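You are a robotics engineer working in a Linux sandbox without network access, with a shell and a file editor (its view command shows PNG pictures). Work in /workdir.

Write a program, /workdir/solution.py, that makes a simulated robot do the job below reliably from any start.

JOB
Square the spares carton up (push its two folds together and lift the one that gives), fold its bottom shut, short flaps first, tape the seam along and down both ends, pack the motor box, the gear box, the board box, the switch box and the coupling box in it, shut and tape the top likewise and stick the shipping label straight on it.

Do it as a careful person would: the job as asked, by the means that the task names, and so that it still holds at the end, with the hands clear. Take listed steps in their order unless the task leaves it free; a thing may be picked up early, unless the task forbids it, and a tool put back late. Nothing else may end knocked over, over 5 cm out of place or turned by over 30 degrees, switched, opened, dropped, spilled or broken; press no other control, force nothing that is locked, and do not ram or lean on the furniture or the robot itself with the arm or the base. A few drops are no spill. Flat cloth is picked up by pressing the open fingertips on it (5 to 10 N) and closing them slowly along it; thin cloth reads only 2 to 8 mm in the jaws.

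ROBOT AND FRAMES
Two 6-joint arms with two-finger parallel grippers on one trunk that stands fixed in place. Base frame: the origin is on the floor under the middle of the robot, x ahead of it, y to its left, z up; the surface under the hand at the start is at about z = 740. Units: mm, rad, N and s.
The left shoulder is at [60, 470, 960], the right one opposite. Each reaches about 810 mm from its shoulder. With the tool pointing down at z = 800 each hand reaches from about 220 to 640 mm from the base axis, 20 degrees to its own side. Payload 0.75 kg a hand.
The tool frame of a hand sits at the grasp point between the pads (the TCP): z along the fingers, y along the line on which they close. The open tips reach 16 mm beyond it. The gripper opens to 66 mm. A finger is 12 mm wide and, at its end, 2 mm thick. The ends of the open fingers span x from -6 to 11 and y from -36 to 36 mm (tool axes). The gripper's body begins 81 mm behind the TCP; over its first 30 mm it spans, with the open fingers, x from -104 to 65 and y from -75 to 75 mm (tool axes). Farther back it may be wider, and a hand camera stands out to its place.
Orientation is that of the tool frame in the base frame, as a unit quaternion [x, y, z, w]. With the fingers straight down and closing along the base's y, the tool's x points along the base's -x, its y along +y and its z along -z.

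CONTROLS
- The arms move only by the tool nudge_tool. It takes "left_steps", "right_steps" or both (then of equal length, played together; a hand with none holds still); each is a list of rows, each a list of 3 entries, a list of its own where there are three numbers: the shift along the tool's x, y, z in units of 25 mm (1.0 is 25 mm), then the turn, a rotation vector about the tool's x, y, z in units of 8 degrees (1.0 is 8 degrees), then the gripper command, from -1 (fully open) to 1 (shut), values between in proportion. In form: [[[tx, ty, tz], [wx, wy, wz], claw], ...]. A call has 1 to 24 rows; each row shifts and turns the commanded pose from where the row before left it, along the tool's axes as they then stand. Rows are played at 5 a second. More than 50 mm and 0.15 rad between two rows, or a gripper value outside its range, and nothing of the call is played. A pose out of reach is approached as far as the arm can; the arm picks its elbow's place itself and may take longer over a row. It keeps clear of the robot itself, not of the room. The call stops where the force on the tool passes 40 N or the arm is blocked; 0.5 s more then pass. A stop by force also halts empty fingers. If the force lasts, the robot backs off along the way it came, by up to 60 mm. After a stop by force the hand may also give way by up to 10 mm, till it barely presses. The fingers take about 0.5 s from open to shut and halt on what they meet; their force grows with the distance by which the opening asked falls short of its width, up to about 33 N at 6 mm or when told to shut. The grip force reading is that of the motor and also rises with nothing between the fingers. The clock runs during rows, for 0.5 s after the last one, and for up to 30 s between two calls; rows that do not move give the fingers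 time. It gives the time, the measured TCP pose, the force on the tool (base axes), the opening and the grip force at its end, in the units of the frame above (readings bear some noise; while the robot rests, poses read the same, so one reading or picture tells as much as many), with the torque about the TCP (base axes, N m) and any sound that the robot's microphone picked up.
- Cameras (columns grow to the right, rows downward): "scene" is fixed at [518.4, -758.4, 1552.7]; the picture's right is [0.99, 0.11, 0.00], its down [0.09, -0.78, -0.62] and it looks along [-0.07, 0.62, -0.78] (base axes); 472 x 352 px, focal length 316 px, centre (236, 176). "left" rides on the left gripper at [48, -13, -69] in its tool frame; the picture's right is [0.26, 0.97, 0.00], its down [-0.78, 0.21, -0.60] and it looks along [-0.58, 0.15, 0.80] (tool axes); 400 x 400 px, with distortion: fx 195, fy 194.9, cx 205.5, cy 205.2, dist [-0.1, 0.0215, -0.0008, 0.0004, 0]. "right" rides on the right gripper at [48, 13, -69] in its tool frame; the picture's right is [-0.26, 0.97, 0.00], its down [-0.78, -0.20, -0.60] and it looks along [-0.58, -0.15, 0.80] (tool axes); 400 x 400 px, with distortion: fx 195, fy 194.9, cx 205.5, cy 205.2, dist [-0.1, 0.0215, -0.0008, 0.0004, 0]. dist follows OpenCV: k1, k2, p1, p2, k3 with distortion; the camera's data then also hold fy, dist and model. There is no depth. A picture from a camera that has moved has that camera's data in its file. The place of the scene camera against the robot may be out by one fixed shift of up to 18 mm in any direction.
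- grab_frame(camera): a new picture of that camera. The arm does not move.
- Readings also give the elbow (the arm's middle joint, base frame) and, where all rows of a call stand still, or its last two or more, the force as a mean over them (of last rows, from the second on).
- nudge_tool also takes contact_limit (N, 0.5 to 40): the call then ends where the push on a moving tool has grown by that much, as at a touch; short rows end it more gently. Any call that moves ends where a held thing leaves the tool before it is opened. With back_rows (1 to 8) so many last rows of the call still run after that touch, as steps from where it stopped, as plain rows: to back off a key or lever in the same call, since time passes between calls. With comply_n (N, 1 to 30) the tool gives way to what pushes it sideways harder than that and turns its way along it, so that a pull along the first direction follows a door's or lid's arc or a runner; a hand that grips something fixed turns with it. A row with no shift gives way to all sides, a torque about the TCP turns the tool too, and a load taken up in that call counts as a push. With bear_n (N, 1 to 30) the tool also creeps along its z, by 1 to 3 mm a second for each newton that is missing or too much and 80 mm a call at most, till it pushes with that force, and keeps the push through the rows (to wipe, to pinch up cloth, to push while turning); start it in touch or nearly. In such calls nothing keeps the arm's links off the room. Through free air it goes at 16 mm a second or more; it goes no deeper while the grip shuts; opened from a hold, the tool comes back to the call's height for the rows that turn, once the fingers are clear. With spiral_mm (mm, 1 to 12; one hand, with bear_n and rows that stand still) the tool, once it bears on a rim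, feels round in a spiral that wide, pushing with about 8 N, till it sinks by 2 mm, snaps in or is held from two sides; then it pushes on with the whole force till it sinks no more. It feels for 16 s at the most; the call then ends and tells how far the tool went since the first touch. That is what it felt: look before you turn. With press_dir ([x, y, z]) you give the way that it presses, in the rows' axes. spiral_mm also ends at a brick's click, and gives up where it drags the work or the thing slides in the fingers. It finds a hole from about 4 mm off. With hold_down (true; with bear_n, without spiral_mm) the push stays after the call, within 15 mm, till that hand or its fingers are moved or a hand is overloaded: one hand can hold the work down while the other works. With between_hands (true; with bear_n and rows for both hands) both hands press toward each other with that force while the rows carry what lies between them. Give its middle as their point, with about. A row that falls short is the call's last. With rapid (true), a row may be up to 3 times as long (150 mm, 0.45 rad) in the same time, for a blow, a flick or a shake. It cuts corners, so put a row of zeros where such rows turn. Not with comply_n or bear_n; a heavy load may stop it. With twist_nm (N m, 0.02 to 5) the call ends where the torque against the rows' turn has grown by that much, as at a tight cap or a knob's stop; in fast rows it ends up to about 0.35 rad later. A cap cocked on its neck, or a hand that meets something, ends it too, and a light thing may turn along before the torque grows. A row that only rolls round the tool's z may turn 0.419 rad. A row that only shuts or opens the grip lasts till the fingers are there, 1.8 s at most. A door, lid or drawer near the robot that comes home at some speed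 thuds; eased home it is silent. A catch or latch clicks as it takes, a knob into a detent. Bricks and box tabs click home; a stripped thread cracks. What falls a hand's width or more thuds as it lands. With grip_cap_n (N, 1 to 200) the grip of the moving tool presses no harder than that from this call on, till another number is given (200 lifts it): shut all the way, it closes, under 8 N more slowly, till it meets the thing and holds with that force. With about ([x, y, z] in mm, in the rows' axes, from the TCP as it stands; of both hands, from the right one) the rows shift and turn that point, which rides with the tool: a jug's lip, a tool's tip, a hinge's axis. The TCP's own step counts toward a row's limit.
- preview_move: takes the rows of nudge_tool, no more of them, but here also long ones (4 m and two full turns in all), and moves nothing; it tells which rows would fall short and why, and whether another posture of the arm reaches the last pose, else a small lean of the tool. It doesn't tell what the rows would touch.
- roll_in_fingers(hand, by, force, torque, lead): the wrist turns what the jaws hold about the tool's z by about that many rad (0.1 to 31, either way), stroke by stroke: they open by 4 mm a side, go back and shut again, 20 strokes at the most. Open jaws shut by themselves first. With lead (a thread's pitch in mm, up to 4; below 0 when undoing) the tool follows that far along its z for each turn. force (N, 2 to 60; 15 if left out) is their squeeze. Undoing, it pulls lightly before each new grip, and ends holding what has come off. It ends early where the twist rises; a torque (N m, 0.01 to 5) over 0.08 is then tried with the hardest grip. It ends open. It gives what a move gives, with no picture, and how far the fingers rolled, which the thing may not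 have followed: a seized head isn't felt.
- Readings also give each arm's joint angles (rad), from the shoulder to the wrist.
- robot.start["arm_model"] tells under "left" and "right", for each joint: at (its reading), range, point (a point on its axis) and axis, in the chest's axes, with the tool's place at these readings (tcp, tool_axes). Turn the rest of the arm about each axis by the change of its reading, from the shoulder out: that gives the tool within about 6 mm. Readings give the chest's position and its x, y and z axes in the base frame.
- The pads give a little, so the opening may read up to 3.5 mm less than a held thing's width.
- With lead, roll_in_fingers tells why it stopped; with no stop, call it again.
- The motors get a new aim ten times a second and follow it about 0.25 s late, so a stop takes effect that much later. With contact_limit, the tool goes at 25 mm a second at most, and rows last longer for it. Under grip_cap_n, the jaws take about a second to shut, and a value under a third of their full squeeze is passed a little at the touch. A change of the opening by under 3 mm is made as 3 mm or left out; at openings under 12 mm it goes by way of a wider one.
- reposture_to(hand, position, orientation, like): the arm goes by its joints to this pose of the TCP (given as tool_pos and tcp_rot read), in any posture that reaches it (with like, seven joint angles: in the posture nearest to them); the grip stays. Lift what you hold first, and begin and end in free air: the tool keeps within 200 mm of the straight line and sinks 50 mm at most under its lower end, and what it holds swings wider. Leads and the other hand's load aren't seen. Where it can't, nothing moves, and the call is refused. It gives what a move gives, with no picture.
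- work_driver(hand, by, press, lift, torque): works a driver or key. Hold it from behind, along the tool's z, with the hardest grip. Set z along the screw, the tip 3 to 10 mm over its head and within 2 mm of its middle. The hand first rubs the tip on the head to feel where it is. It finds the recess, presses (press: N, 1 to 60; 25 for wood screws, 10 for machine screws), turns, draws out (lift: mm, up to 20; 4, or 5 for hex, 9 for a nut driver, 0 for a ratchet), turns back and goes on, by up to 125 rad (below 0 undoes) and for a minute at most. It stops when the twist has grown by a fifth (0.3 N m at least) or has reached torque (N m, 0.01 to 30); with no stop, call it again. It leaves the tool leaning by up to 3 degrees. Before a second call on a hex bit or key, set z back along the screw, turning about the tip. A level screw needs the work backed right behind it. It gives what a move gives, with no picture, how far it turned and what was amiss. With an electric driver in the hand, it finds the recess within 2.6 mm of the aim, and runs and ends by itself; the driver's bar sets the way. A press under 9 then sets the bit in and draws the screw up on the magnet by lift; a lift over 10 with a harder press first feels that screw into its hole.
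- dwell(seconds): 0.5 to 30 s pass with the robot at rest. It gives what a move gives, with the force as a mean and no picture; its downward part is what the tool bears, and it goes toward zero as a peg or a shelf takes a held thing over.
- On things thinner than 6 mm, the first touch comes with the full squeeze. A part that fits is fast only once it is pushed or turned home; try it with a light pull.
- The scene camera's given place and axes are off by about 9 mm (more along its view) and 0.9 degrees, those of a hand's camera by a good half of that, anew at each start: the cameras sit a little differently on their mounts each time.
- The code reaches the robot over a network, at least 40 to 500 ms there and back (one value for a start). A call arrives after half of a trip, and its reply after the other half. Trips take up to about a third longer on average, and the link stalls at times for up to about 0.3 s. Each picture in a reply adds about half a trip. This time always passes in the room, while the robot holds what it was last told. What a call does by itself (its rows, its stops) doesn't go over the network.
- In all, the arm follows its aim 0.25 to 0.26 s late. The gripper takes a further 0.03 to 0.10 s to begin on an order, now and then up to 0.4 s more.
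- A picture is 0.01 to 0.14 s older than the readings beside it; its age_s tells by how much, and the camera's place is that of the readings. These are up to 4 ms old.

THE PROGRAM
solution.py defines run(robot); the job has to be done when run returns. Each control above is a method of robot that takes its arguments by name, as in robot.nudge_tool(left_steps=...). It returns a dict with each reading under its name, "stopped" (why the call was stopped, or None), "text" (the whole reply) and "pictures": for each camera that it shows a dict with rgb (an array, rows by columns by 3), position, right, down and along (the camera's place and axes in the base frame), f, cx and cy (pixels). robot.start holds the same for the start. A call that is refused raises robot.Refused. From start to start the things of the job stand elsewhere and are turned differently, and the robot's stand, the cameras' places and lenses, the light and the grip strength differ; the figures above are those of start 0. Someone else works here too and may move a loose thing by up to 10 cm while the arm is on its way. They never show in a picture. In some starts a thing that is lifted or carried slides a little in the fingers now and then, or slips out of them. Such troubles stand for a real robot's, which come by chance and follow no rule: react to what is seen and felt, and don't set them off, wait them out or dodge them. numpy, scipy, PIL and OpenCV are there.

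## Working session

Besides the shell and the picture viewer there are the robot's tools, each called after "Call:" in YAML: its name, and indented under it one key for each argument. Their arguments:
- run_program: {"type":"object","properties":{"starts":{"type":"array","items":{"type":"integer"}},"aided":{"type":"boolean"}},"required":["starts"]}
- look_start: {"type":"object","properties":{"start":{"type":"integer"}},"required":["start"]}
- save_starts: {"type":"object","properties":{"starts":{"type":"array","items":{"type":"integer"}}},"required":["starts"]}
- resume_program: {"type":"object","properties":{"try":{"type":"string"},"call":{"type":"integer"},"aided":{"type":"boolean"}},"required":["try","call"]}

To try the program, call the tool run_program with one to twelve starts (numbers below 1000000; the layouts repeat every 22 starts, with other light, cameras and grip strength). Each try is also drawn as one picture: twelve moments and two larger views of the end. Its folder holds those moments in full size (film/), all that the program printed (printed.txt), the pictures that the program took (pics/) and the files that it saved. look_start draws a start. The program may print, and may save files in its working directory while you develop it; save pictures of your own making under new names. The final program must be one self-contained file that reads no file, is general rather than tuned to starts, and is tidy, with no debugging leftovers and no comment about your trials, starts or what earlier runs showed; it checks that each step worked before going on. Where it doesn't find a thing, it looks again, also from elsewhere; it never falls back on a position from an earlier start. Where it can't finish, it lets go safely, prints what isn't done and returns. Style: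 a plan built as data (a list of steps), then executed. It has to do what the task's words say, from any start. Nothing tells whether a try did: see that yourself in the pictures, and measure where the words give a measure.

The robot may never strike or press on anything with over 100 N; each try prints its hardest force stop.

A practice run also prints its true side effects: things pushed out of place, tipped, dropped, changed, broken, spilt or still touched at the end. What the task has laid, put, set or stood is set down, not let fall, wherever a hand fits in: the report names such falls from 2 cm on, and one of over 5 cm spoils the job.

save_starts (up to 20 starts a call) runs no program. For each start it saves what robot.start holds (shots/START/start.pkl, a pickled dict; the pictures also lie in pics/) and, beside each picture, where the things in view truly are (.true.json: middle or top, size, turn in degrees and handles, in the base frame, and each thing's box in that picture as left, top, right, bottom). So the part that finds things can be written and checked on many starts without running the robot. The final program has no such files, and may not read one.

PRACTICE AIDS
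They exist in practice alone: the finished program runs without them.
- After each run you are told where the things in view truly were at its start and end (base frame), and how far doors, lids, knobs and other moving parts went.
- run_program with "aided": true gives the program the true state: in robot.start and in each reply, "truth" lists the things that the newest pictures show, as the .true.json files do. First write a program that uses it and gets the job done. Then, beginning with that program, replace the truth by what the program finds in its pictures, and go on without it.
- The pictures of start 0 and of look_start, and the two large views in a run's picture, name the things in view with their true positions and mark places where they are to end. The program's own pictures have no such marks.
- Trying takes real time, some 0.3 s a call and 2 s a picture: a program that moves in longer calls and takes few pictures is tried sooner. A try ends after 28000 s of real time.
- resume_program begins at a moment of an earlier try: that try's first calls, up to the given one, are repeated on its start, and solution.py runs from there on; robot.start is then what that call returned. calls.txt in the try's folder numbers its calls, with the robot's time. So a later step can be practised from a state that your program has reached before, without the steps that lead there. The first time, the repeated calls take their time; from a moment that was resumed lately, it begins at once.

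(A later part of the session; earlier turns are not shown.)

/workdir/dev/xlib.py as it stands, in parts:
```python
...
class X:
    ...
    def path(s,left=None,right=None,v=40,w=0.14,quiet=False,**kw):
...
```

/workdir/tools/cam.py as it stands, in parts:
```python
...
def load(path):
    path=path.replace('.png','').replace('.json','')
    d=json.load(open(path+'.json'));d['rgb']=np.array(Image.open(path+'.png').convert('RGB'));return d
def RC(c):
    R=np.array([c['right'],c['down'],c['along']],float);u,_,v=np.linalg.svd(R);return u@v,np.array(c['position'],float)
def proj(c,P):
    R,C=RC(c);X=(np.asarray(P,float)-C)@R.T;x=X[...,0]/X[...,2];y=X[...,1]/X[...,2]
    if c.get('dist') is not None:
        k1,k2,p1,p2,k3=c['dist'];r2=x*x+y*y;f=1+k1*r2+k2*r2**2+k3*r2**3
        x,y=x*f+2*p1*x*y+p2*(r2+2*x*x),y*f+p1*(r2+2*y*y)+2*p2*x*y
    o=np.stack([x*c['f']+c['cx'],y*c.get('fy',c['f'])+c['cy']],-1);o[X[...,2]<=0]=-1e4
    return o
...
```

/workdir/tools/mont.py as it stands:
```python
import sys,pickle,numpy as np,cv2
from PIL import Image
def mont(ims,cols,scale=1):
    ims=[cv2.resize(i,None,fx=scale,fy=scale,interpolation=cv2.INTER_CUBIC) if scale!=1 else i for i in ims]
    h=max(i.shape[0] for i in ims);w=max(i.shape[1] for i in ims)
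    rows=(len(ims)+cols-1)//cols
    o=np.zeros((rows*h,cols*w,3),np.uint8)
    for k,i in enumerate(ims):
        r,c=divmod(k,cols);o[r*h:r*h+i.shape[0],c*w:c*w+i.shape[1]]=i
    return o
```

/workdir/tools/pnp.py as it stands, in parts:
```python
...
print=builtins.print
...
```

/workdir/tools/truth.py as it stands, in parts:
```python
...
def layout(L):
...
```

```bash
cd /workdir
python3 - <<'E'
import sys;sys.path.insert(0,'tools')
from cam import *;from mont import mont
ims=[]
for h in('left','right'):
    A=np.array([load(f'shots/{i}/pics/000_{h}')['rgb'] for i in range(80)]).astype(float)
    dark=(A.max(3)<62).mean(0)
    ims.append(cv2.resize(np.dstack([dark*255]*3).astype(np.uint8),None,fx=1.5,fy=1.5))
    for i in(1,23): ims.append(cv2.resize((255*(A[i]/255)**.6).astype(np.uint8),None,fx=1.5,fy=1.5,interpolation=cv2.INTER_CUBIC))
Image.fromarray(mont(ims,3)).save('v/a.png')
import json
print({(tuple(np.round([json.load(open(f'shots/{i}/pics/000_left.json'))[k] for k in('f','cx','cy')],1))) for i in range(80)})
print([json.load(open(f'shots/{i}/pics/000_left.json'))['dist'] for i in range(3)])
sys.path.insert(0,'dev');import xlib
for i in range(4):
    s=pickle.load(open(f'shots/{i}/start.pkl','rb'));M=xlib.Rot.from_quat(s['right_tcp_rot']).as_matrix();R,C=RC(s['pictures']['right']);print(M.T@(C-s['right_tool_pos']),np.round(R@M,3).tolist())
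E
```

```text
{(np.float64(195.0), np.float64(205.5), np.float64(205.2))}
[[-0.1, 0.0215, -0.0008, 0.0004, 0], [-0.1, 0.0215, -0.0008, 0.0004, 0], [-0.1, 0.0215, -0.0008, 0.0004, 0]]
[ 47.6  14.2 -69.6] [[-0.257, 0.966, 0.002], [-0.776, -0.206, -0.596], [-0.576, -0.155, 0.803]]
[ 49.   13.2 -69.9] [[-0.256, 0.967, -0.002], [-0.776, -0.207, -0.596], [-0.576, -0.151, 0.803]]
[ 46.2  12.9 -70. ] [[-0.257, 0.966, 0.0], [-0.775, -0.206, -0.598], [-0.577, -0.154, 0.802]]
[ 48.7  14.  -69.4] [[-0.259, 0.966, 0.001], [-0.775, -0.207, -0.597], [-0.577, -0.155, 0.802]]
```

View /workdir/v/a.png

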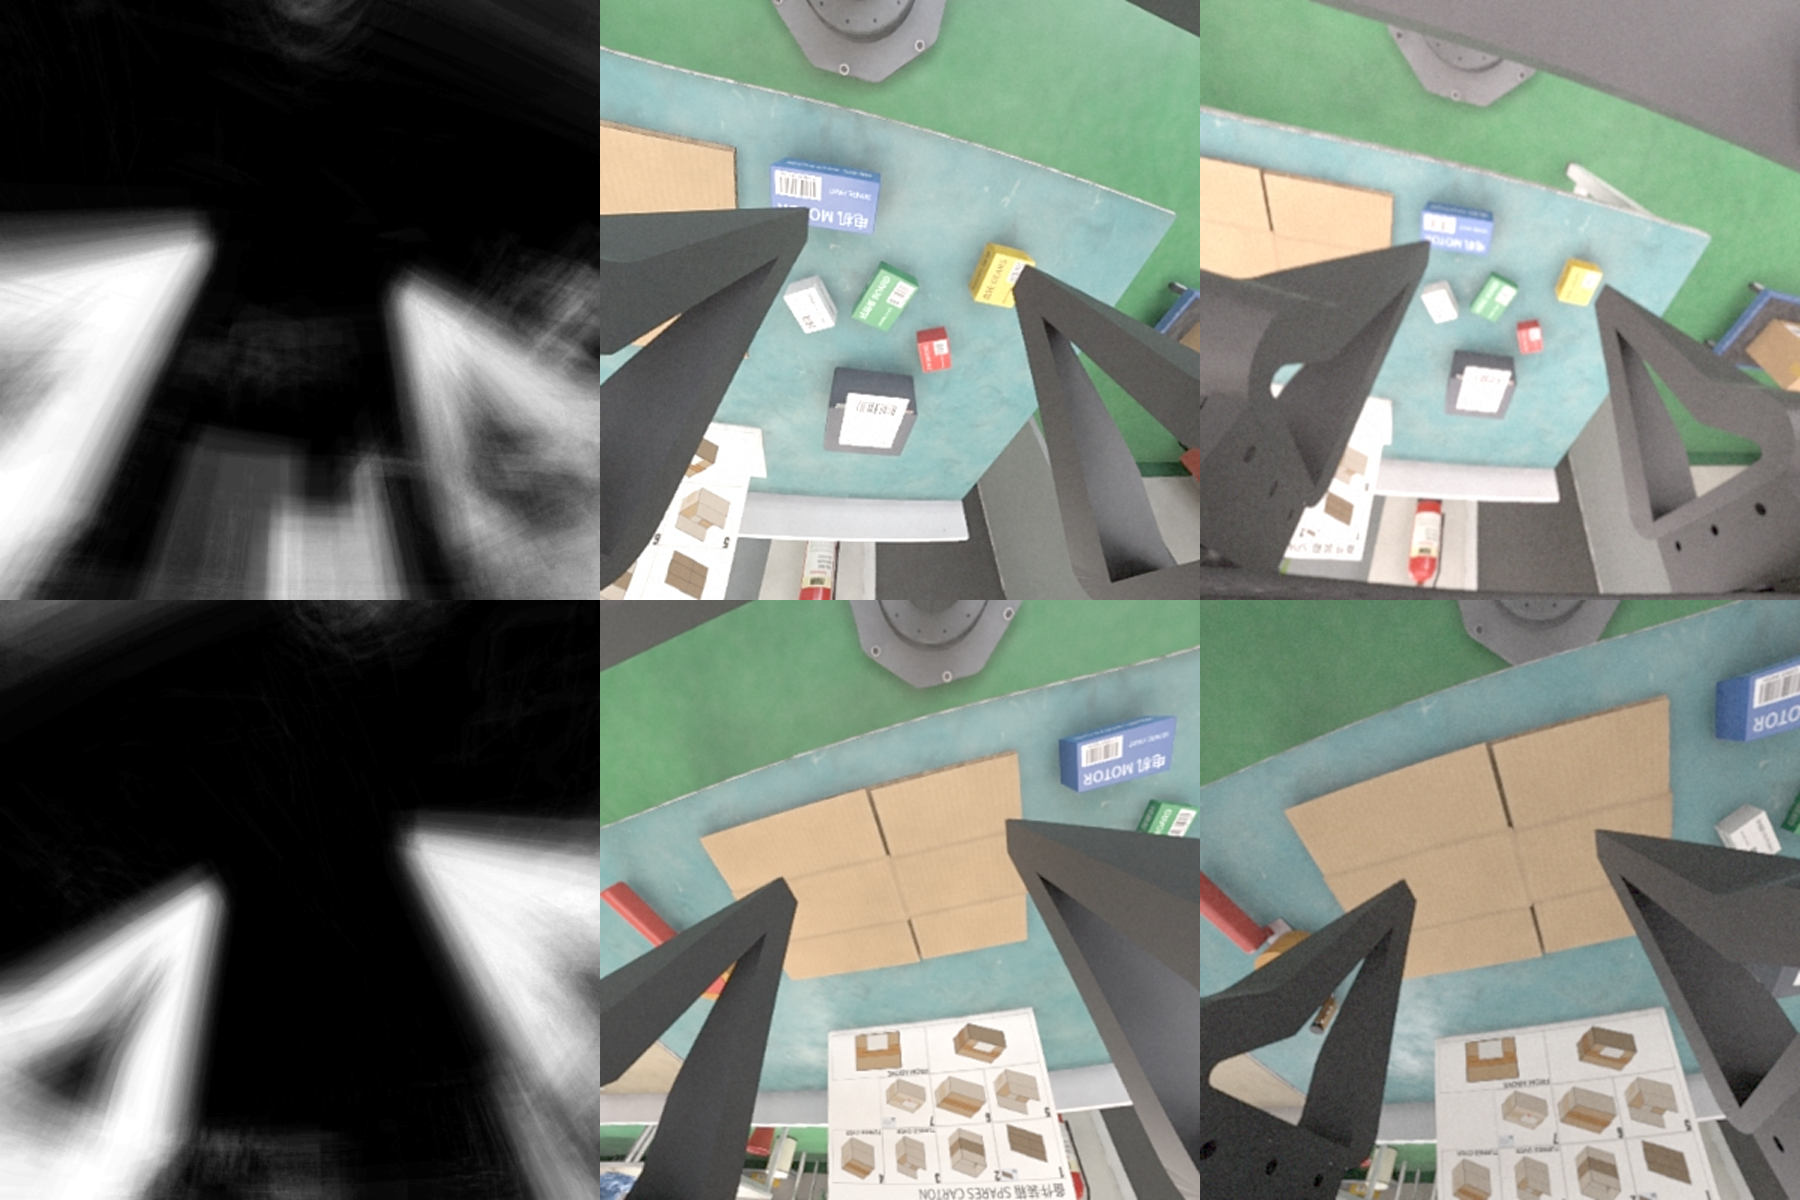

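```bash
cd /workdir; ls; cat dev/xlib.py; cat dev/b.py; cat dev/p
```

```text
dev
pics
runs
shots
solution.py
start0
tools
v
import numpy as np, time, json, cv2
from scipy.spatial.transform import Rotation as Rot
np.set_printoptions(precision=1,suppress=True,linewidth=200)
_LOG=[];DATA=[]
def print(*a): _LOG.append(' '.join(str(x) for x in a))
HANDS=('left','right')
def unit(v):
    v=np.array(v,float);return v/np.linalg.norm(v)
def V(*a): return np.array(a,float)
def frame(z,y):
    z=unit(z);y=np.array(y,float);y=unit(y-z*(y@z));return np.column_stack([np.cross(y,z),y,z])
def framex(z,x):
    z=unit(z);x=np.array(x,float);x=unit(x-z*(x@z));return np.column_stack([x,np.cross(z,x),z])
def rot(axis,deg): return Rot.from_rotvec(unit(axis)*np.radians(deg)).as_matrix()
def rv(M): return Rot.from_matrix(M).as_rotvec()
def Rz(a): c,s=np.cos(a),np.sin(a);return np.array([[c,-s,0],[s,c,0],[0,0,1.]])
def Ry(a): c,s=np.cos(a),np.sin(a);return np.array([[c,0,s],[0,1,0],[-s,0,c]])
def Rx(a): c,s=np.cos(a),np.sin(a);return np.array([[1,0,0],[0,c,-s],[0,s,c]])
SH={'left':V(60,470,960),'right':V(60,-470,960)}
L1,L2,L3,BEND=305.9,300.,199.7,0.1974
T0=np.array([[0,0,1.],[0,1,0],[-1,0,0]])   # tool axes in last link axes (x forward)
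def fk(h,q):
    "q: 6 canonical joints (right arm signs)"
    A=Rz(q[0]);e=SH[h]+A@V(np.sin(q[1]+BEND),0,np.cos(q[1]+BEND))*L1
    F=A@Ry(q[1]+q[2]-np.pi/2);w=e+F[:,0]*L2
    G=F@Rx(q[3])@Ry(q[4])@Rx(q[5])
    return w+G[:,0]*L3,G@T0,e,w
def ik(h,p,M,flip=False):
    w=np.array(p,float)-M[:,2]*L3-SH[h];d=np.linalg.norm(w)
    q0=np.arctan2(w[1],w[0]);r=np.hypot(w[0],w[1]);a=np.arctan2(r,w[2])
    dd=min(d,L1+L2-1e-6)
    b=np.arccos((L1**2+dd**2-L2**2)/(2*L1*dd));c=np.arccos((L2**2+dd**2-L1**2)/(2*L2*dd))
    q1=a-b-BEND;q2=a+c-q1
    F=Rz(q0)@Ry(q1+q2-np.pi/2);W=F.T@M@T0.T
    q4=np.arccos(np.clip(W[0,0],-1,1));q3=np.arctan2(W[1,0],-W[2,0])
    if flip: q4=-q4;q3=(q3+2*np.pi)%(2*np.pi)-np.pi
    X=(Rx(q3)@Ry(q4)).T@W;q5=np.arctan2(X[2,1],X[1,1])
    return V(q0,q1,q2,q3,q4,q5),d
LO=V(-3.054,-1.815,0.035,-3.054,-1.833,-3.054);HI=V(3.054,1.222,3.107,3.054,2.199,3.054)
def canon(h,j):
    q=V(j[0],j[1],j[3],j[4],j[5],j[6])
    return q*V(-1,1,1,-1,1,-1) if h=='left' else q
def uncanon(h,q):
    q=q*V(-1,1,1,-1,1,-1) if h=='left' else q
    return [q[0],q[1],0.,q[2],q[3],q[4],q[5]]
class Stop(Exception): pass
class X:
    def __init__(s,robot,state=None):
        s.r=robot;s.last=robot.start;s.n=0;s.seen={}
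        s.cmd={h:s.pose(h) for h in HANDS};s.g={h:-1. for h in HANDS}
        if state:
            s.cmd={h:(V(*state['cmd'][h][0]),Rot.from_quat(state['cmd'][h][1]).as_matrix()) for h in HANDS};s.g=state['g'];s.n=state['n'];s.seen=state.get('seen',{})
        s.note(robot.start)
    def note(s,x):
        for t in x.get('truth',[]) or []: s.seen[t['name']]=t
    def mark(s,name=''):
        print('STATE',name,json.dumps(dict(n=s.n,g=s.g,cmd={h:[s.cmd[h][0].tolist(),Rot.from_matrix(s.cmd[h][1]).as_quat().tolist()] for h in HANDS},seen=s.seen)))
    def pose(s,h):
        return np.array(s.last[h+'_tool_pos'],float),Rot.from_quat(s.last[h+'_tcp_rot']).as_matrix()
    def q(s,h): return canon(h,s.last[h+'_joint angles'])
    def rep(s,hs):
        for h in hs:
            p,M=s.cmd[h];q,Q=s.pose(h)
            print(f'#{s.n} {h[0]} at',q,'e',q-p,'r',np.degrees(rv(Q@M.T)),'F',V(*s.last[h+'_contact_force']),'g',s.last[h+'_finger_gap'],s.last['stopped'] or '')
        for l in s.last['text'].split('\n'):
            if not any(l.startswith(k) for k in('time','left_','right_','chest','left joints','right joints')): print('   >>',l[:300])
    def path(s,left=None,right=None,v=40,w=0.14,quiet=False,**kw):
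        "lists of (p,M[,g]) waypoints; same length if both"
        W={h:x for h,x in(('left',left),('right',right)) if x};rows={h:[] for h in W};poses={h:[] for h in W}
        cur={h:s.cmd[h] for h in W}
        for k in range(len(next(iter(W.values())))):
            n=1;seg={}
            for h in W:
                p0,M0=cur[h];x=W[h][k];p=p0 if x[0] is None else V(*x[0]);M=M0 if x[1] is None else x[1]
                if len(x)>2: s.g[h]=float(x[2])
                r=rv(M0.T@M);seg[h]=(p0,M0,p,r,s.g[h]);cur[h]=(p,M)
                n=int(max(n,np.ceil(np.linalg.norm(p-p0)/v-1e-6),np.ceil(np.linalg.norm(r)/w-1e-6)))
            for h in W:
                p0,Mk,p,r,g=seg[h]
                for i in range(n):
                    rows[h].append([(Mk.T@(p-p0)/n/25).tolist(),(r/n/np.radians(8)).tolist(),g]);Mk=Mk@Rot.from_rotvec(r/n).as_matrix()
                    poses[h].append((p0+(p-p0)*(i+1)/n,Mk))
        N=len(next(iter(rows.values())))
        for h in W:
            for p,M in poses[h]:
                d=ik(h,p,M)[1]
                if d>603: print('UNREACHABLE',h,p,d);raise Stop
        for i in range(0,N,24):
            s.last=s.r.nudge_tool(**{h+'_steps':rows[h][i:i+24] for h in W},**kw);s.n+=1;s.note(s.last)
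            for h in W: s.cmd[h]=poses[h][min(i+23,N-1)]
            DATA.append(dict(n=s.n,kw=kw,path={h:[[p.tolist(),Rot.from_matrix(M).as_quat().tolist()] for p,M in poses[h][i:i+24]] for h in W},read={k:v for k,v in s.last.items() if k.startswith(('left','right','stopped','time'))}))
            if s.last['stopped'] or not quiet: s.rep(W)
            if 'out of reach' in s.last['text']:
                s.rep(W)
                for h in W:
                    if h+' hand out of reach' in s.last['text']: s.cmd[h]=s.pose(h)
            if s.last['stopped']:
                for h in W: s.cmd[h]=s.pose(h)
                return s.last['stopped']
    def go(s,h,p=None,M=None,g=None,**kw):
        return s.path(**{h:[(p,M) if g is None else (p,M,g)]},**kw)
    def rel(s,h,d,**kw): return s.go(h,s.cmd[h][0]+V(*d),**kw)
    def grip(s,h,g,**kw): return s.path(**{h:[(None,None,g)]*3},**kw)
    def repost(s,h,p,M,flip=False):
        q,d=ik(h,p,M,flip)
        s.last=s.r.reposture_to(hand=h,position=list(map(float,p)),orientation=Rot.from_matrix(M).as_quat().tolist(),like=list(map(float,uncanon(h,q))));s.n+=1
        s.cmd[h]=(V(*p),M);s.rep([h])
    def pic(s,c,name=None):
        x=s.r.grab_frame(camera=c);s.n+=1;s.note(x);s.fresh={t['name']:t for t in x.get('truth',[]) or []}
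        p=x['pictures'][c]
        if name:
            cv2.imwrite(f'{name}.png',p['rgb'][...,::-1])
            d={k:(v.tolist() if hasattr(v,'tolist') else v) for k,v in p.items() if k!='rgb'}
            d['truth']=x.get('truth');d['read']={k:v for k,v in s.last.items() if k.startswith(('left','right'))}
            json.dump(d,open(f'{name}.json','w'))
        return p
    def carton(s,tag=''):
        print('  carton',tag,'; '.join((f"{t['name'][14:].replace('bottom flap','B').replace('top flap','T')} {t['now']:.0f}" if 'now' in t else f"{t['name'][14:]} {t.get('centre',t.get('top'))} yaw {t['yaw']} tilt {t.get('tilt')}") for n,t in sorted(s.fresh.items()) if n.startswith('spares') and 'inside' not in n and abs(t.get('now',9))>1.5))
CAM={'left':V(48,-13,-69),'right':V(48,13,-69)}
def look(h,eye,target,up):
    "tool pose with the camera at eye and target seen 15 deg off tool z toward -x; tool x near 'up'"
    M=framex(unit(V(*target)-V(*eye)),up)@Ry(np.radians(8))
    return V(*eye)-M@CAM[h],M

def view(h,target,dist,dirn,q0=None):
    "best tool pose that sees target from about direction dirn (unit vector from target to eye)"
    best=None;dirn=unit(dirn);eye=V(*target)+dirn*dist
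    for tilt in(15,25,35):
        for roll in range(0,360,15):
            a=framex(-dirn,[0.01,0.02,-1] if abs(dirn[2])<.9 else [-1,0,0])@Rz(np.radians(roll))
            M=a@Ry(np.radians(tilt));p=eye-M@CAM[h];q,d=ik(h,p,M)
            c=max(0,d-585)*.3+abs(q[3])+.5*abs(q[5])+10*np.sum(np.maximum(0,q-HI+.2)+np.maximum(0,LO+.2-q))+abs(tilt-20)*.02
            low=min((p+M@V(a_,b_,c_))[2] for a_,b_,c_ in[(0,36,16),(0,-36,16),(65,75,-81),(65,-75,-81),(-104,30,-100),(-104,-30,-100)])
            c+=max(0,760-low)
            if best is None or c<best[0]: best=(c,p,M)
    return best[1],best[2]
def run(robot):
    x=X(robot,STATE)
    try: main(x)
    except Stop: print('stopped')
    except robot.Refused as e: print('REFUSED',e)
    except Exception:
        import traceback;print(traceback.format_exc())
    x.mark('end');json.dump(DATA,open('data.json','w'));open('log.txt','w').write('\n'.join(_LOG)+'\n')
def jac(h,q):
    p,M,e,w=fk(h,q);A=Rz(q[0]);F=A@Ry(q[1]+q[2]-np.pi/2);G=F@Rx(q[3])
    ax=[V(0,0,1),A[:,1],A[:,1],F[:,0],G[:,1],M[:,2]];pt=[SH[h],SH[h],e,w,w,w]
    return np.array([np.r_[np.cross(a,p-o)/1000,a] for a,o in zip(ax,pt)]).T
def grav(h,q):
    p,M,e,w=fk(h,q);A=Rz(q[0]);F=A@Ry(q[1]+q[2]-np.pi/2);G=F@Rx(q[3])
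    ax=[V(0,0,1),A[:,1],A[:,1],F[:,0],G[:,1],M[:,2]];pt=[SH[h],SH[h],e,w,w,w]
    t=np.zeros(6)
    for c,mass,n in(((SH[h]+e)/2+.2*(e-SH[h]),.8,2),((e+w)/2,.75,3),(w+M[:,2]*75,.85,6)):
        for j in range(n): t[j]+=np.cross(c-pt[j],V(0,0,-9.81*mass))@ax[j]/1000
    return t
#!/usr/bin/env python3
# b.py exp.py [try mark] : build solution.py from xlib + experiment
import sys,re
st='None'
if len(sys.argv)>2:
    import glob
    d=glob.glob(f'/workdir/runs/{sys.argv[2]}*')[0]
    for l in open(d+'/log.txt'):
        if l.startswith('STATE '+sys.argv[3]+' '):
            js=l.split(' ',2)[2].strip();st='json.loads(%r)'%js
            import json;print(d,'call',json.loads(js)['n'])
open('/workdir/solution.py','w').write(open('/workdir/dev/xlib.py').read()+'\nSTATE='+st+'\n'+open(sys.argv[1]).read())
#!/bin/bash
d=$(ls -d /workdir/runs/${1}* | tail -1); echo $d; grep -v '^STATE' $d/log.txt | cut -c1-${2:-260}
```

View /workdir/start0/pics/000_scene.png

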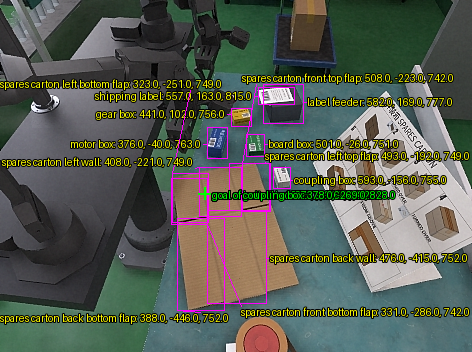

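```bash
cd /workdir; ls runs; ls runs/011*; cat dev/e3.py; echo -----; cat dev/e4.py; echo ----; cat dev/e5.py; python3 -c "
import json
for t in json.load(open('shots/1/pics/000_scene.true.json')): print(t)
" | cut -c1-420
```

```text
003_start2
004_start0
005_start0
006_start0
007_start0
010_start1
011_start1
011_start23
runs/011_start1:
c00a.json
c00a.png
c00b.json
c00b.png
c01a.json
c01a.png
c01b.json
c01b.png
c02a.json
c02a.png
c02b.json
c02b.png
c03a.json
c03a.png
c03b.json
c03b.png
c04a.json
c04a.png
c04b.json
c04b.png
c05a.json
c05a.png
c05b.json
c05b.png
c06a.json
c06a.png
c06b.json
c06b.png
c07a.json
c07a.png
c07b.json
c07b.png
c08a.json
c08a.png
c08b.json
c08b.png
c09a.json
c09a.png
c09b.json
c09b.png
c10a.json
c10a.png
c10b.json
c10b.png
c11a.json
c11a.png
c11b.json
c11b.png
c12a.json
c12a.png
c12b.json
c12b.png
c13a.json
c13a.png
c13b.json
c13b.png
calls.txt
data.json
film
film.png
log.txt
pics
printed.txt
s.json
s.png
solution.py

runs/011_start23:
c00a.json
c00a.png
c00b.json
c00b.png
c01a.json
c01a.png
c01b.json
c01b.png
c02a.json
c02a.png
c02b.json
c02b.png
c03a.json
c03a.png
c03b.json
c03b.png
c04a.json
c04a.png
c04b.json
c04b.png
c05a.json
c05a.png
c05b.json
c05b.png
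c06a.json
c06a.png
c06b.json
c06b.png
c07a.json
c07a.png
c07b.json
c07b.png
c08a.json
c08a.png
c08b.json
c08b.png
c09a.json
c09a.png
c09b.json
c09b.png
c10a.json
c10a.png
c10b.json
c10b.png
c11a.json
c11a.png
c11b.json
c11b.png
c12a.json
c12a.png
c12b.json
c12b.png
c13a.json
c13a.png
c13b.json
c13b.png
calls.txt
data.json
film
film.png
log.txt
pics
printed.txt
s.json
s.png
solution.py
def gunpose(t,M):
    pass
def main(x):
    h='right'
    G=Rz(np.radians(10));c=V(524,-646,769)
    M=G@frame([np.sin(.35),0,-np.cos(.35)],[0,1,0])
    x.go('left',[330,300,1050])
    T=Rz(np.radians(80))
    M2=T@G@Ry(np.radians(-22))@G.T@M
    x.go(h,[360,-90,950],M2,v=25,w=.08);x.pic(h,'a5');t=x.fresh.get('red tape gun');print(t)
    tip=V(*t['centre'])+T@G@V(135,-40,0)
    for k,d in enumerate([(0,0.1,1),(-1,.5,.3),(-.5,1,.2),(0.3,1,.3),(-1,.4,1.),(-1,0,.5),(1,.6,.6)]):
        p,Mv=view('left',tip,125,d)
        try:
            x.repost('left',p+V(0,20,0),Mv);x.go('left',p);x.pic('left',f'b{k}');x.go('left',p+V(-10,60,30),quiet=True)
        except Exception as e: print(k,repr(e))
    print(x.fresh.get('red tape gun'))
-----
def tip(p,M): return V(*p)-M[:,2]*16
def main(x):
    c=V(490,-125,740);u=V(0,-1,0);Z=V(0,0,1)
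    ML=frame(V(.25,-.55,-.8),V(1,0,0));MR=frame(V(0,.7,-.7),V(-1,0,0))
    print(ML,MR)
    l=c-u*132;r=c+u*302
    x.path(left=[(tip(l+Z*120,ML),ML,1)],right=[(tip(r+Z*140,MR),MR,1)])
    x.path(left=[(tip(l+Z*15,ML),ML,1)],right=[(tip(r+Z*15,MR),MR,1)],v=20)
    x.path(left=[(tip(l-Z*2,ML),ML,1)],right=[(tip(r-Z*2,MR),MR,1)],v=5)
    x.pic('right','r0');x.pic('left','l0');x.pic('scene','s0');x.carton()
    x.mark('down')
    l=c-u*117;r=c+u*280
    x.path(left=[(tip(l-Z*2,ML),ML,1)],right=[(tip(r-Z*2,MR),MR,1)],v=5)
    x.pic('scene','s1');x.carton()
    for a in(10,20,40,60,80,95):
        t=np.radians(a);p=c+u*(120+158*np.cos(t))+Z*(158*np.sin(t)-2)
        x.go('right',tip(p,MR),v=10);x.pic('scene',f's{a:03d}');x.carton(a)
    x.mark('sq')
    x.rel('right',[0,-60,0],v=10);x.pic('scene','s200');x.carton()
----
def main(x):
    rng=np.random.default_rng(1);t=x.seen['spares carton inside'];c=V(*t['top']);c[2]=740;c[0]+=44
    x.pic('scene','s')
    for k in range(14):
        W={}
        for h in HANDS:
            while 1:
                d=unit(V(rng.uniform(-1,.3),rng.uniform(-1,.5) if h=='right' else rng.uniform(.3,1.2),1))
                tg=c+V(0,-70 if h=='right' else 60,0)
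                p,M=view(h,tg,rng.uniform(260,340),d)
                if ik(h,p,M)[1]<570 and p[2]>880 and p[0]<600 and p[0]>260:break
            W[h]=(p,M)
        h=HANDS[k//7];p,M=W[h]
        if k==0: x.go('right',[330,-500,1050])
        if k==7: x.go('left',[330,400,1050])
        x.go(h,p,M);x.pic(h,f'c{k:02d}a')
        for j in range(4):
            d=rng.normal(size=3)*rng.choice([3,8,15]);r=Rot.from_rotvec(rng.normal(size=3)*rng.choice([0,.02,.05])).as_matrix()
            if ik(h,p+d,r@M)[1]<595: x.go(h,p+d,r@M,v=rng.choice([5,20]))
        x.go(h,p,M);x.pic(h,f'c{k:02d}b')
time_s
things
```

```bash
cd /workdir; cat tools/m.py tools/cam.py tools/truth.py; ls v
```

```text
#!/usr/bin/env python3
# usage: m.py out cols scale files...   (append :r to rotate 180, :x0,y0,x1,y1 to crop)
import sys;sys.path.insert(0,'/workdir/tools')
from mont import *
import os
ims=[]
for f in sys.argv[4:]:
    p=f.split(':');im=np.array(Image.open(p[0]).convert('RGB'))
    for o in p[1:]:
        if o=='r':im=im[::-1,::-1].copy()
        else:
            a,b,c,d=map(int,o.split(','));im=im[b:d,a:c].copy()
    s=float(sys.argv[3])
    if s!=1: im=cv2.resize(im,None,fx=s,fy=s,interpolation=cv2.INTER_CUBIC if s>1 else cv2.INTER_AREA)
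    cv2.putText(im,os.path.basename(p[0])[:-4],(3,12),0,0.4,(255,255,0),1)
    ims.append(im)
Image.fromarray(mont(ims,int(sys.argv[2]))).save('/workdir/v/'+sys.argv[1]+'.png')
import json,numpy as np,cv2,pickle
from PIL import Image
def load(path):
    path=path.replace('.png','').replace('.json','')
    d=json.load(open(path+'.json'));d['rgb']=np.array(Image.open(path+'.png').convert('RGB'));return d
def RC(c):
    R=np.array([c['right'],c['down'],c['along']],float);u,_,v=np.linalg.svd(R);return u@v,np.array(c['position'],float)
def proj(c,P):
    R,C=RC(c);X=(np.asarray(P,float)-C)@R.T;x=X[...,0]/X[...,2];y=X[...,1]/X[...,2]
    if c.get('dist') is not None:
        k1,k2,p1,p2,k3=c['dist'];r2=x*x+y*y;f=1+k1*r2+k2*r2**2+k3*r2**3
        x,y=x*f+2*p1*x*y+p2*(r2+2*x*x),y*f+p1*(r2+2*y*y)+2*p2*x*y
    o=np.stack([x*c['f']+c['cx'],y*c.get('fy',c['f'])+c['cy']],-1);o[X[...,2]<=0]=-1e4
    return o
def ray(c,uv):
    R,C=RC(c);K=np.array([[c['f'],0,c['cx']],[0,c.get('fy',c['f']),c['cy']],[0,0,1.]])
    n=cv2.undistortPointsIter(np.array(uv,float).reshape(-1,1,2),K,np.array(c.get('dist',[0]*5),float),None,None,(3,50,1e-9))[:,0]
    d=np.c_[n,np.ones(len(n))]@R;return C,d/np.linalg.norm(d,axis=1,keepdims=True)
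def onz(c,uv,z):
    C,d=ray(c,uv);return C+d*((z-C[2])/d[:,2])[:,None]
def rect(c,o,ex,ey,x0,x1,y0,y1,s=3,grid=10):
    xs=np.arange(x0,x1,1/s);ys=np.arange(y1,y0,-1/s);Xg,Yg=np.meshgrid(xs,ys)
    P=np.array(o)+Xg[...,None]*np.array(ex)+Yg[...,None]*np.array(ey);uv=proj(c,P).astype(np.float32)
    im=cv2.remap(c['rgb'],uv[...,0]-.5,uv[...,1]-.5,cv2.INTER_CUBIC)
    if grid:
        ov=im.copy()
        for x in range(int(np.ceil(x0/grid))*grid,int(x1),grid):
            cv2.line(ov,(int((x-x0)*s),0),(int((x-x0)*s),im.shape[0]),(255,255,255) if x%(5*grid) else (255,255,0),1)
        for y in range(int(np.ceil(y0/grid))*grid,int(y1),grid):
            cv2.line(ov,(0,int((y1-y)*s)),(im.shape[1],int((y1-y)*s)),(255,255,255) if y%(5*grid) else (255,255,0),1)
        im=cv2.addWeighted(im,.8,ov,.2,0)
        for x in range(int(np.ceil(x0/grid/5))*grid*5,int(x1),grid*5): cv2.putText(im,str(x),(int((x-x0)*s)+2,12),0,.4,(255,255,0),1)
        for y in range(int(np.ceil(y0/grid/5))*grid*5,int(y1),grid*5): cv2.putText(im,str(y),(2,int((y1-y)*s)-2),0,.4,(255,255,0),1)
    return im
import json,os,numpy as np
def layout(L):
    T={}
    for i in range(L%22,200,22):
        if not os.path.exists(f'/workdir/shots/{i}'):continue
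        for c in ['scene','right','left']:
            for t in json.load(open(f'/workdir/shots/{i}/pics/000_{c}.true.json'))['things']: T[t['name']]=t
    if 'spares carton' not in T:
        t=T['spares carton inside'];a=np.radians(t['yaw']);c=np.array(t['top'][:2])+44*np.array([-np.sin(a),np.cos(a)])
        T['spares carton']=dict(centre=[round(c[0]),round(c[1]),742],yaw=t['yaw'],size=[240,101,4])
    return T
a.png
b.png
c.png
pnp.pkl
```

```bash
cd /workdir; cat tools/plot.py; python3 -c "
import sys;sys.path.insert(0,'tools')
from truth import *
for L in range(22):
    T=layout(L)
    f=lambda n:(T[n].get('centre') or T[n].get('top'))[:2]+[T[n]['yaw']] if n in T else None
    print(L,*[f(n) for n in ('spares carton','label feeder','red tape gun','leaflet')])
"; python3 tools/plot.py; ls -la v
```

```text
import numpy as np,cv2
def plot(series,xl=None,yl=None,w=300,h=220,title='',line=False):
    im=np.full((h,w,3),255,np.uint8)
    X=np.concatenate([np.asarray(s[0],float) for s in series]);Y=np.concatenate([np.asarray(s[1],float) for s in series])
    xl=xl or (X.min(),X.max()+1e-9);yl=yl or (Y.min(),Y.max()+1e-9)
    P=lambda x,y:(int(10+(x-xl[0])/(xl[1]-xl[0])*(w-20)),int(h-10-(y-yl[0])/(yl[1]-yl[0])*(h-20)))
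    cv2.line(im,P(xl[0],0),P(xl[1],0),(180,180,180));cv2.line(im,P(0,yl[0]),P(0,yl[1]),(180,180,180))
    for s,c in zip(series,[(0,0,200),(200,0,0),(0,150,0),(200,150,0),(150,0,150),(0,150,150)]*5):
        pts=[P(x,y) for x,y in zip(*s)]
        for p in pts: cv2.circle(im,p,2,c,-1)
        if line: cv2.polylines(im,[np.array(pts)],False,c)
    cv2.putText(im,f'{title} x[{xl[0]:.3g},{xl[1]:.3g}] y[{yl[0]:.3g},{yl[1]:.3g}]',(3,12),0,.38,(0,0,0));cv2.rectangle(im,(0,0),(w-1,h-1),(0,0,0));return im
0 [420.0, -255.0, -71.0] [582.0, 169.0, -75.0] None None
1 [490.0, -125.0, -90.0] None None None
2 [418.0, -255.0, -84.0] None None None
3 [459.0, -259.0, -96.0] None None None
4 [423.0, -209.0, -82.0] None None None
5 [447.0, -242.0, -106.0] None None None
6 [366.0, -274.0, -68.0] [610.0, 64.0, -76.0] None None
7 [500.0, -209.0, -68.0] [712.0, 145.0, -87.0] [524.0, -596.0, 10.0] None
8 [490.0, -175.0, -90.0] None None None
9 [455.0, -124.0, -100.0] None None None
10 [441.0, -346.0, -88.0] None None [767.0, -541.0, -91.0]
11 [445.0, -220.0, -108.0] [658.0, 81.0, -98.0] None None
12 [479.0, -377.0, -70.0] [567.0, -40.0, -78.0] None None
13 [426.0, -266.0, -86.0] [608.0, 38.0, -86.0] [424.0, -696.0, 10.0] None
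14 [414.0, -289.0, -78.0] [624.0, 54.0, -103.0] None None
15 [361.0, -123.0, -69.0] [632.0, 144.0, -68.0] None None
16 [503.0, -168.0, -89.0] None None None
17 [452.0, -308.0, -72.0] None None None
18 [447.0, -268.0, -82.0] None None None
19 [345.0, -236.0, -78.0] None None None
20 [383.0, -243.0, -78.0] None None [792.0, -340.0, -82.0]
21 [520.0, -334.0, -109.0] [661.0, -61.0, -73.0] None None
total 8728
drwxr-xr-x 2 agent agent    4096 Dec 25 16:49 .
drwxr-xr-x 9 agent agent    4096 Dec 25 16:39 ..
-rw-r--r-- 1 agent agent 2004551 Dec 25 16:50 a.png
-rw-r--r-- 1 agent agent 3186560 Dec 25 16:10 b.png
-rw-r--r-- 1 agent agent 3086955 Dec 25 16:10 c.png
-rw-r--r-- 1 agent agent  645735 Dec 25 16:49 pnp.pkl
```

```bash
cd /workdir; cat > tools/top.py <<'E'
import sys;sys.path.insert(0,'/workdir/tools')
from cam import *;from mont import *
ims=[]
for L in range(22):
    best=None
    for i in range(L,80,22):
        c=load(f'shots/{i}/pics/000_scene');sc=c['position'][1]
        if best is None or sc<best[0]: best=(sc,c,i)
    c=best[1];s=.36
    ys=np.arange(450,-850,-1/s);xs=np.arange(850,150,-1/s);Y,X=np.meshgrid(ys,xs)
    uv=proj(c,np.stack([X,Y,0*X+745],-1)).astype(np.float32);im=cv2.remap(c['rgb'],uv[...,0]-.5,uv[...,1]-.5,cv2.INTER_LINEAR)
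    for y in range(-800,450,200): cv2.line(im,(int((450-y)*s),0),(int((450-y)*s),300),(255,255,0) if y==0 else (130,130,130),1)
    for x in range(200,850,200): cv2.line(im,(0,int((850-x)*s)),(500,int((850-x)*s)),(130,130,130),1)
    for y in(470,-470): cv2.circle(im,(int((450-y)*s),int((850-60)*s)),int(600*s),(255,0,0),1)
    cv2.putText(im,f'{L}',(3,14),0,.5,(255,255,0),1);ims.append(im)
Image.fromarray(mont(ims,4)).save('v/a.png')
E
python3 tools/top.py
```

```text
(no output)
```

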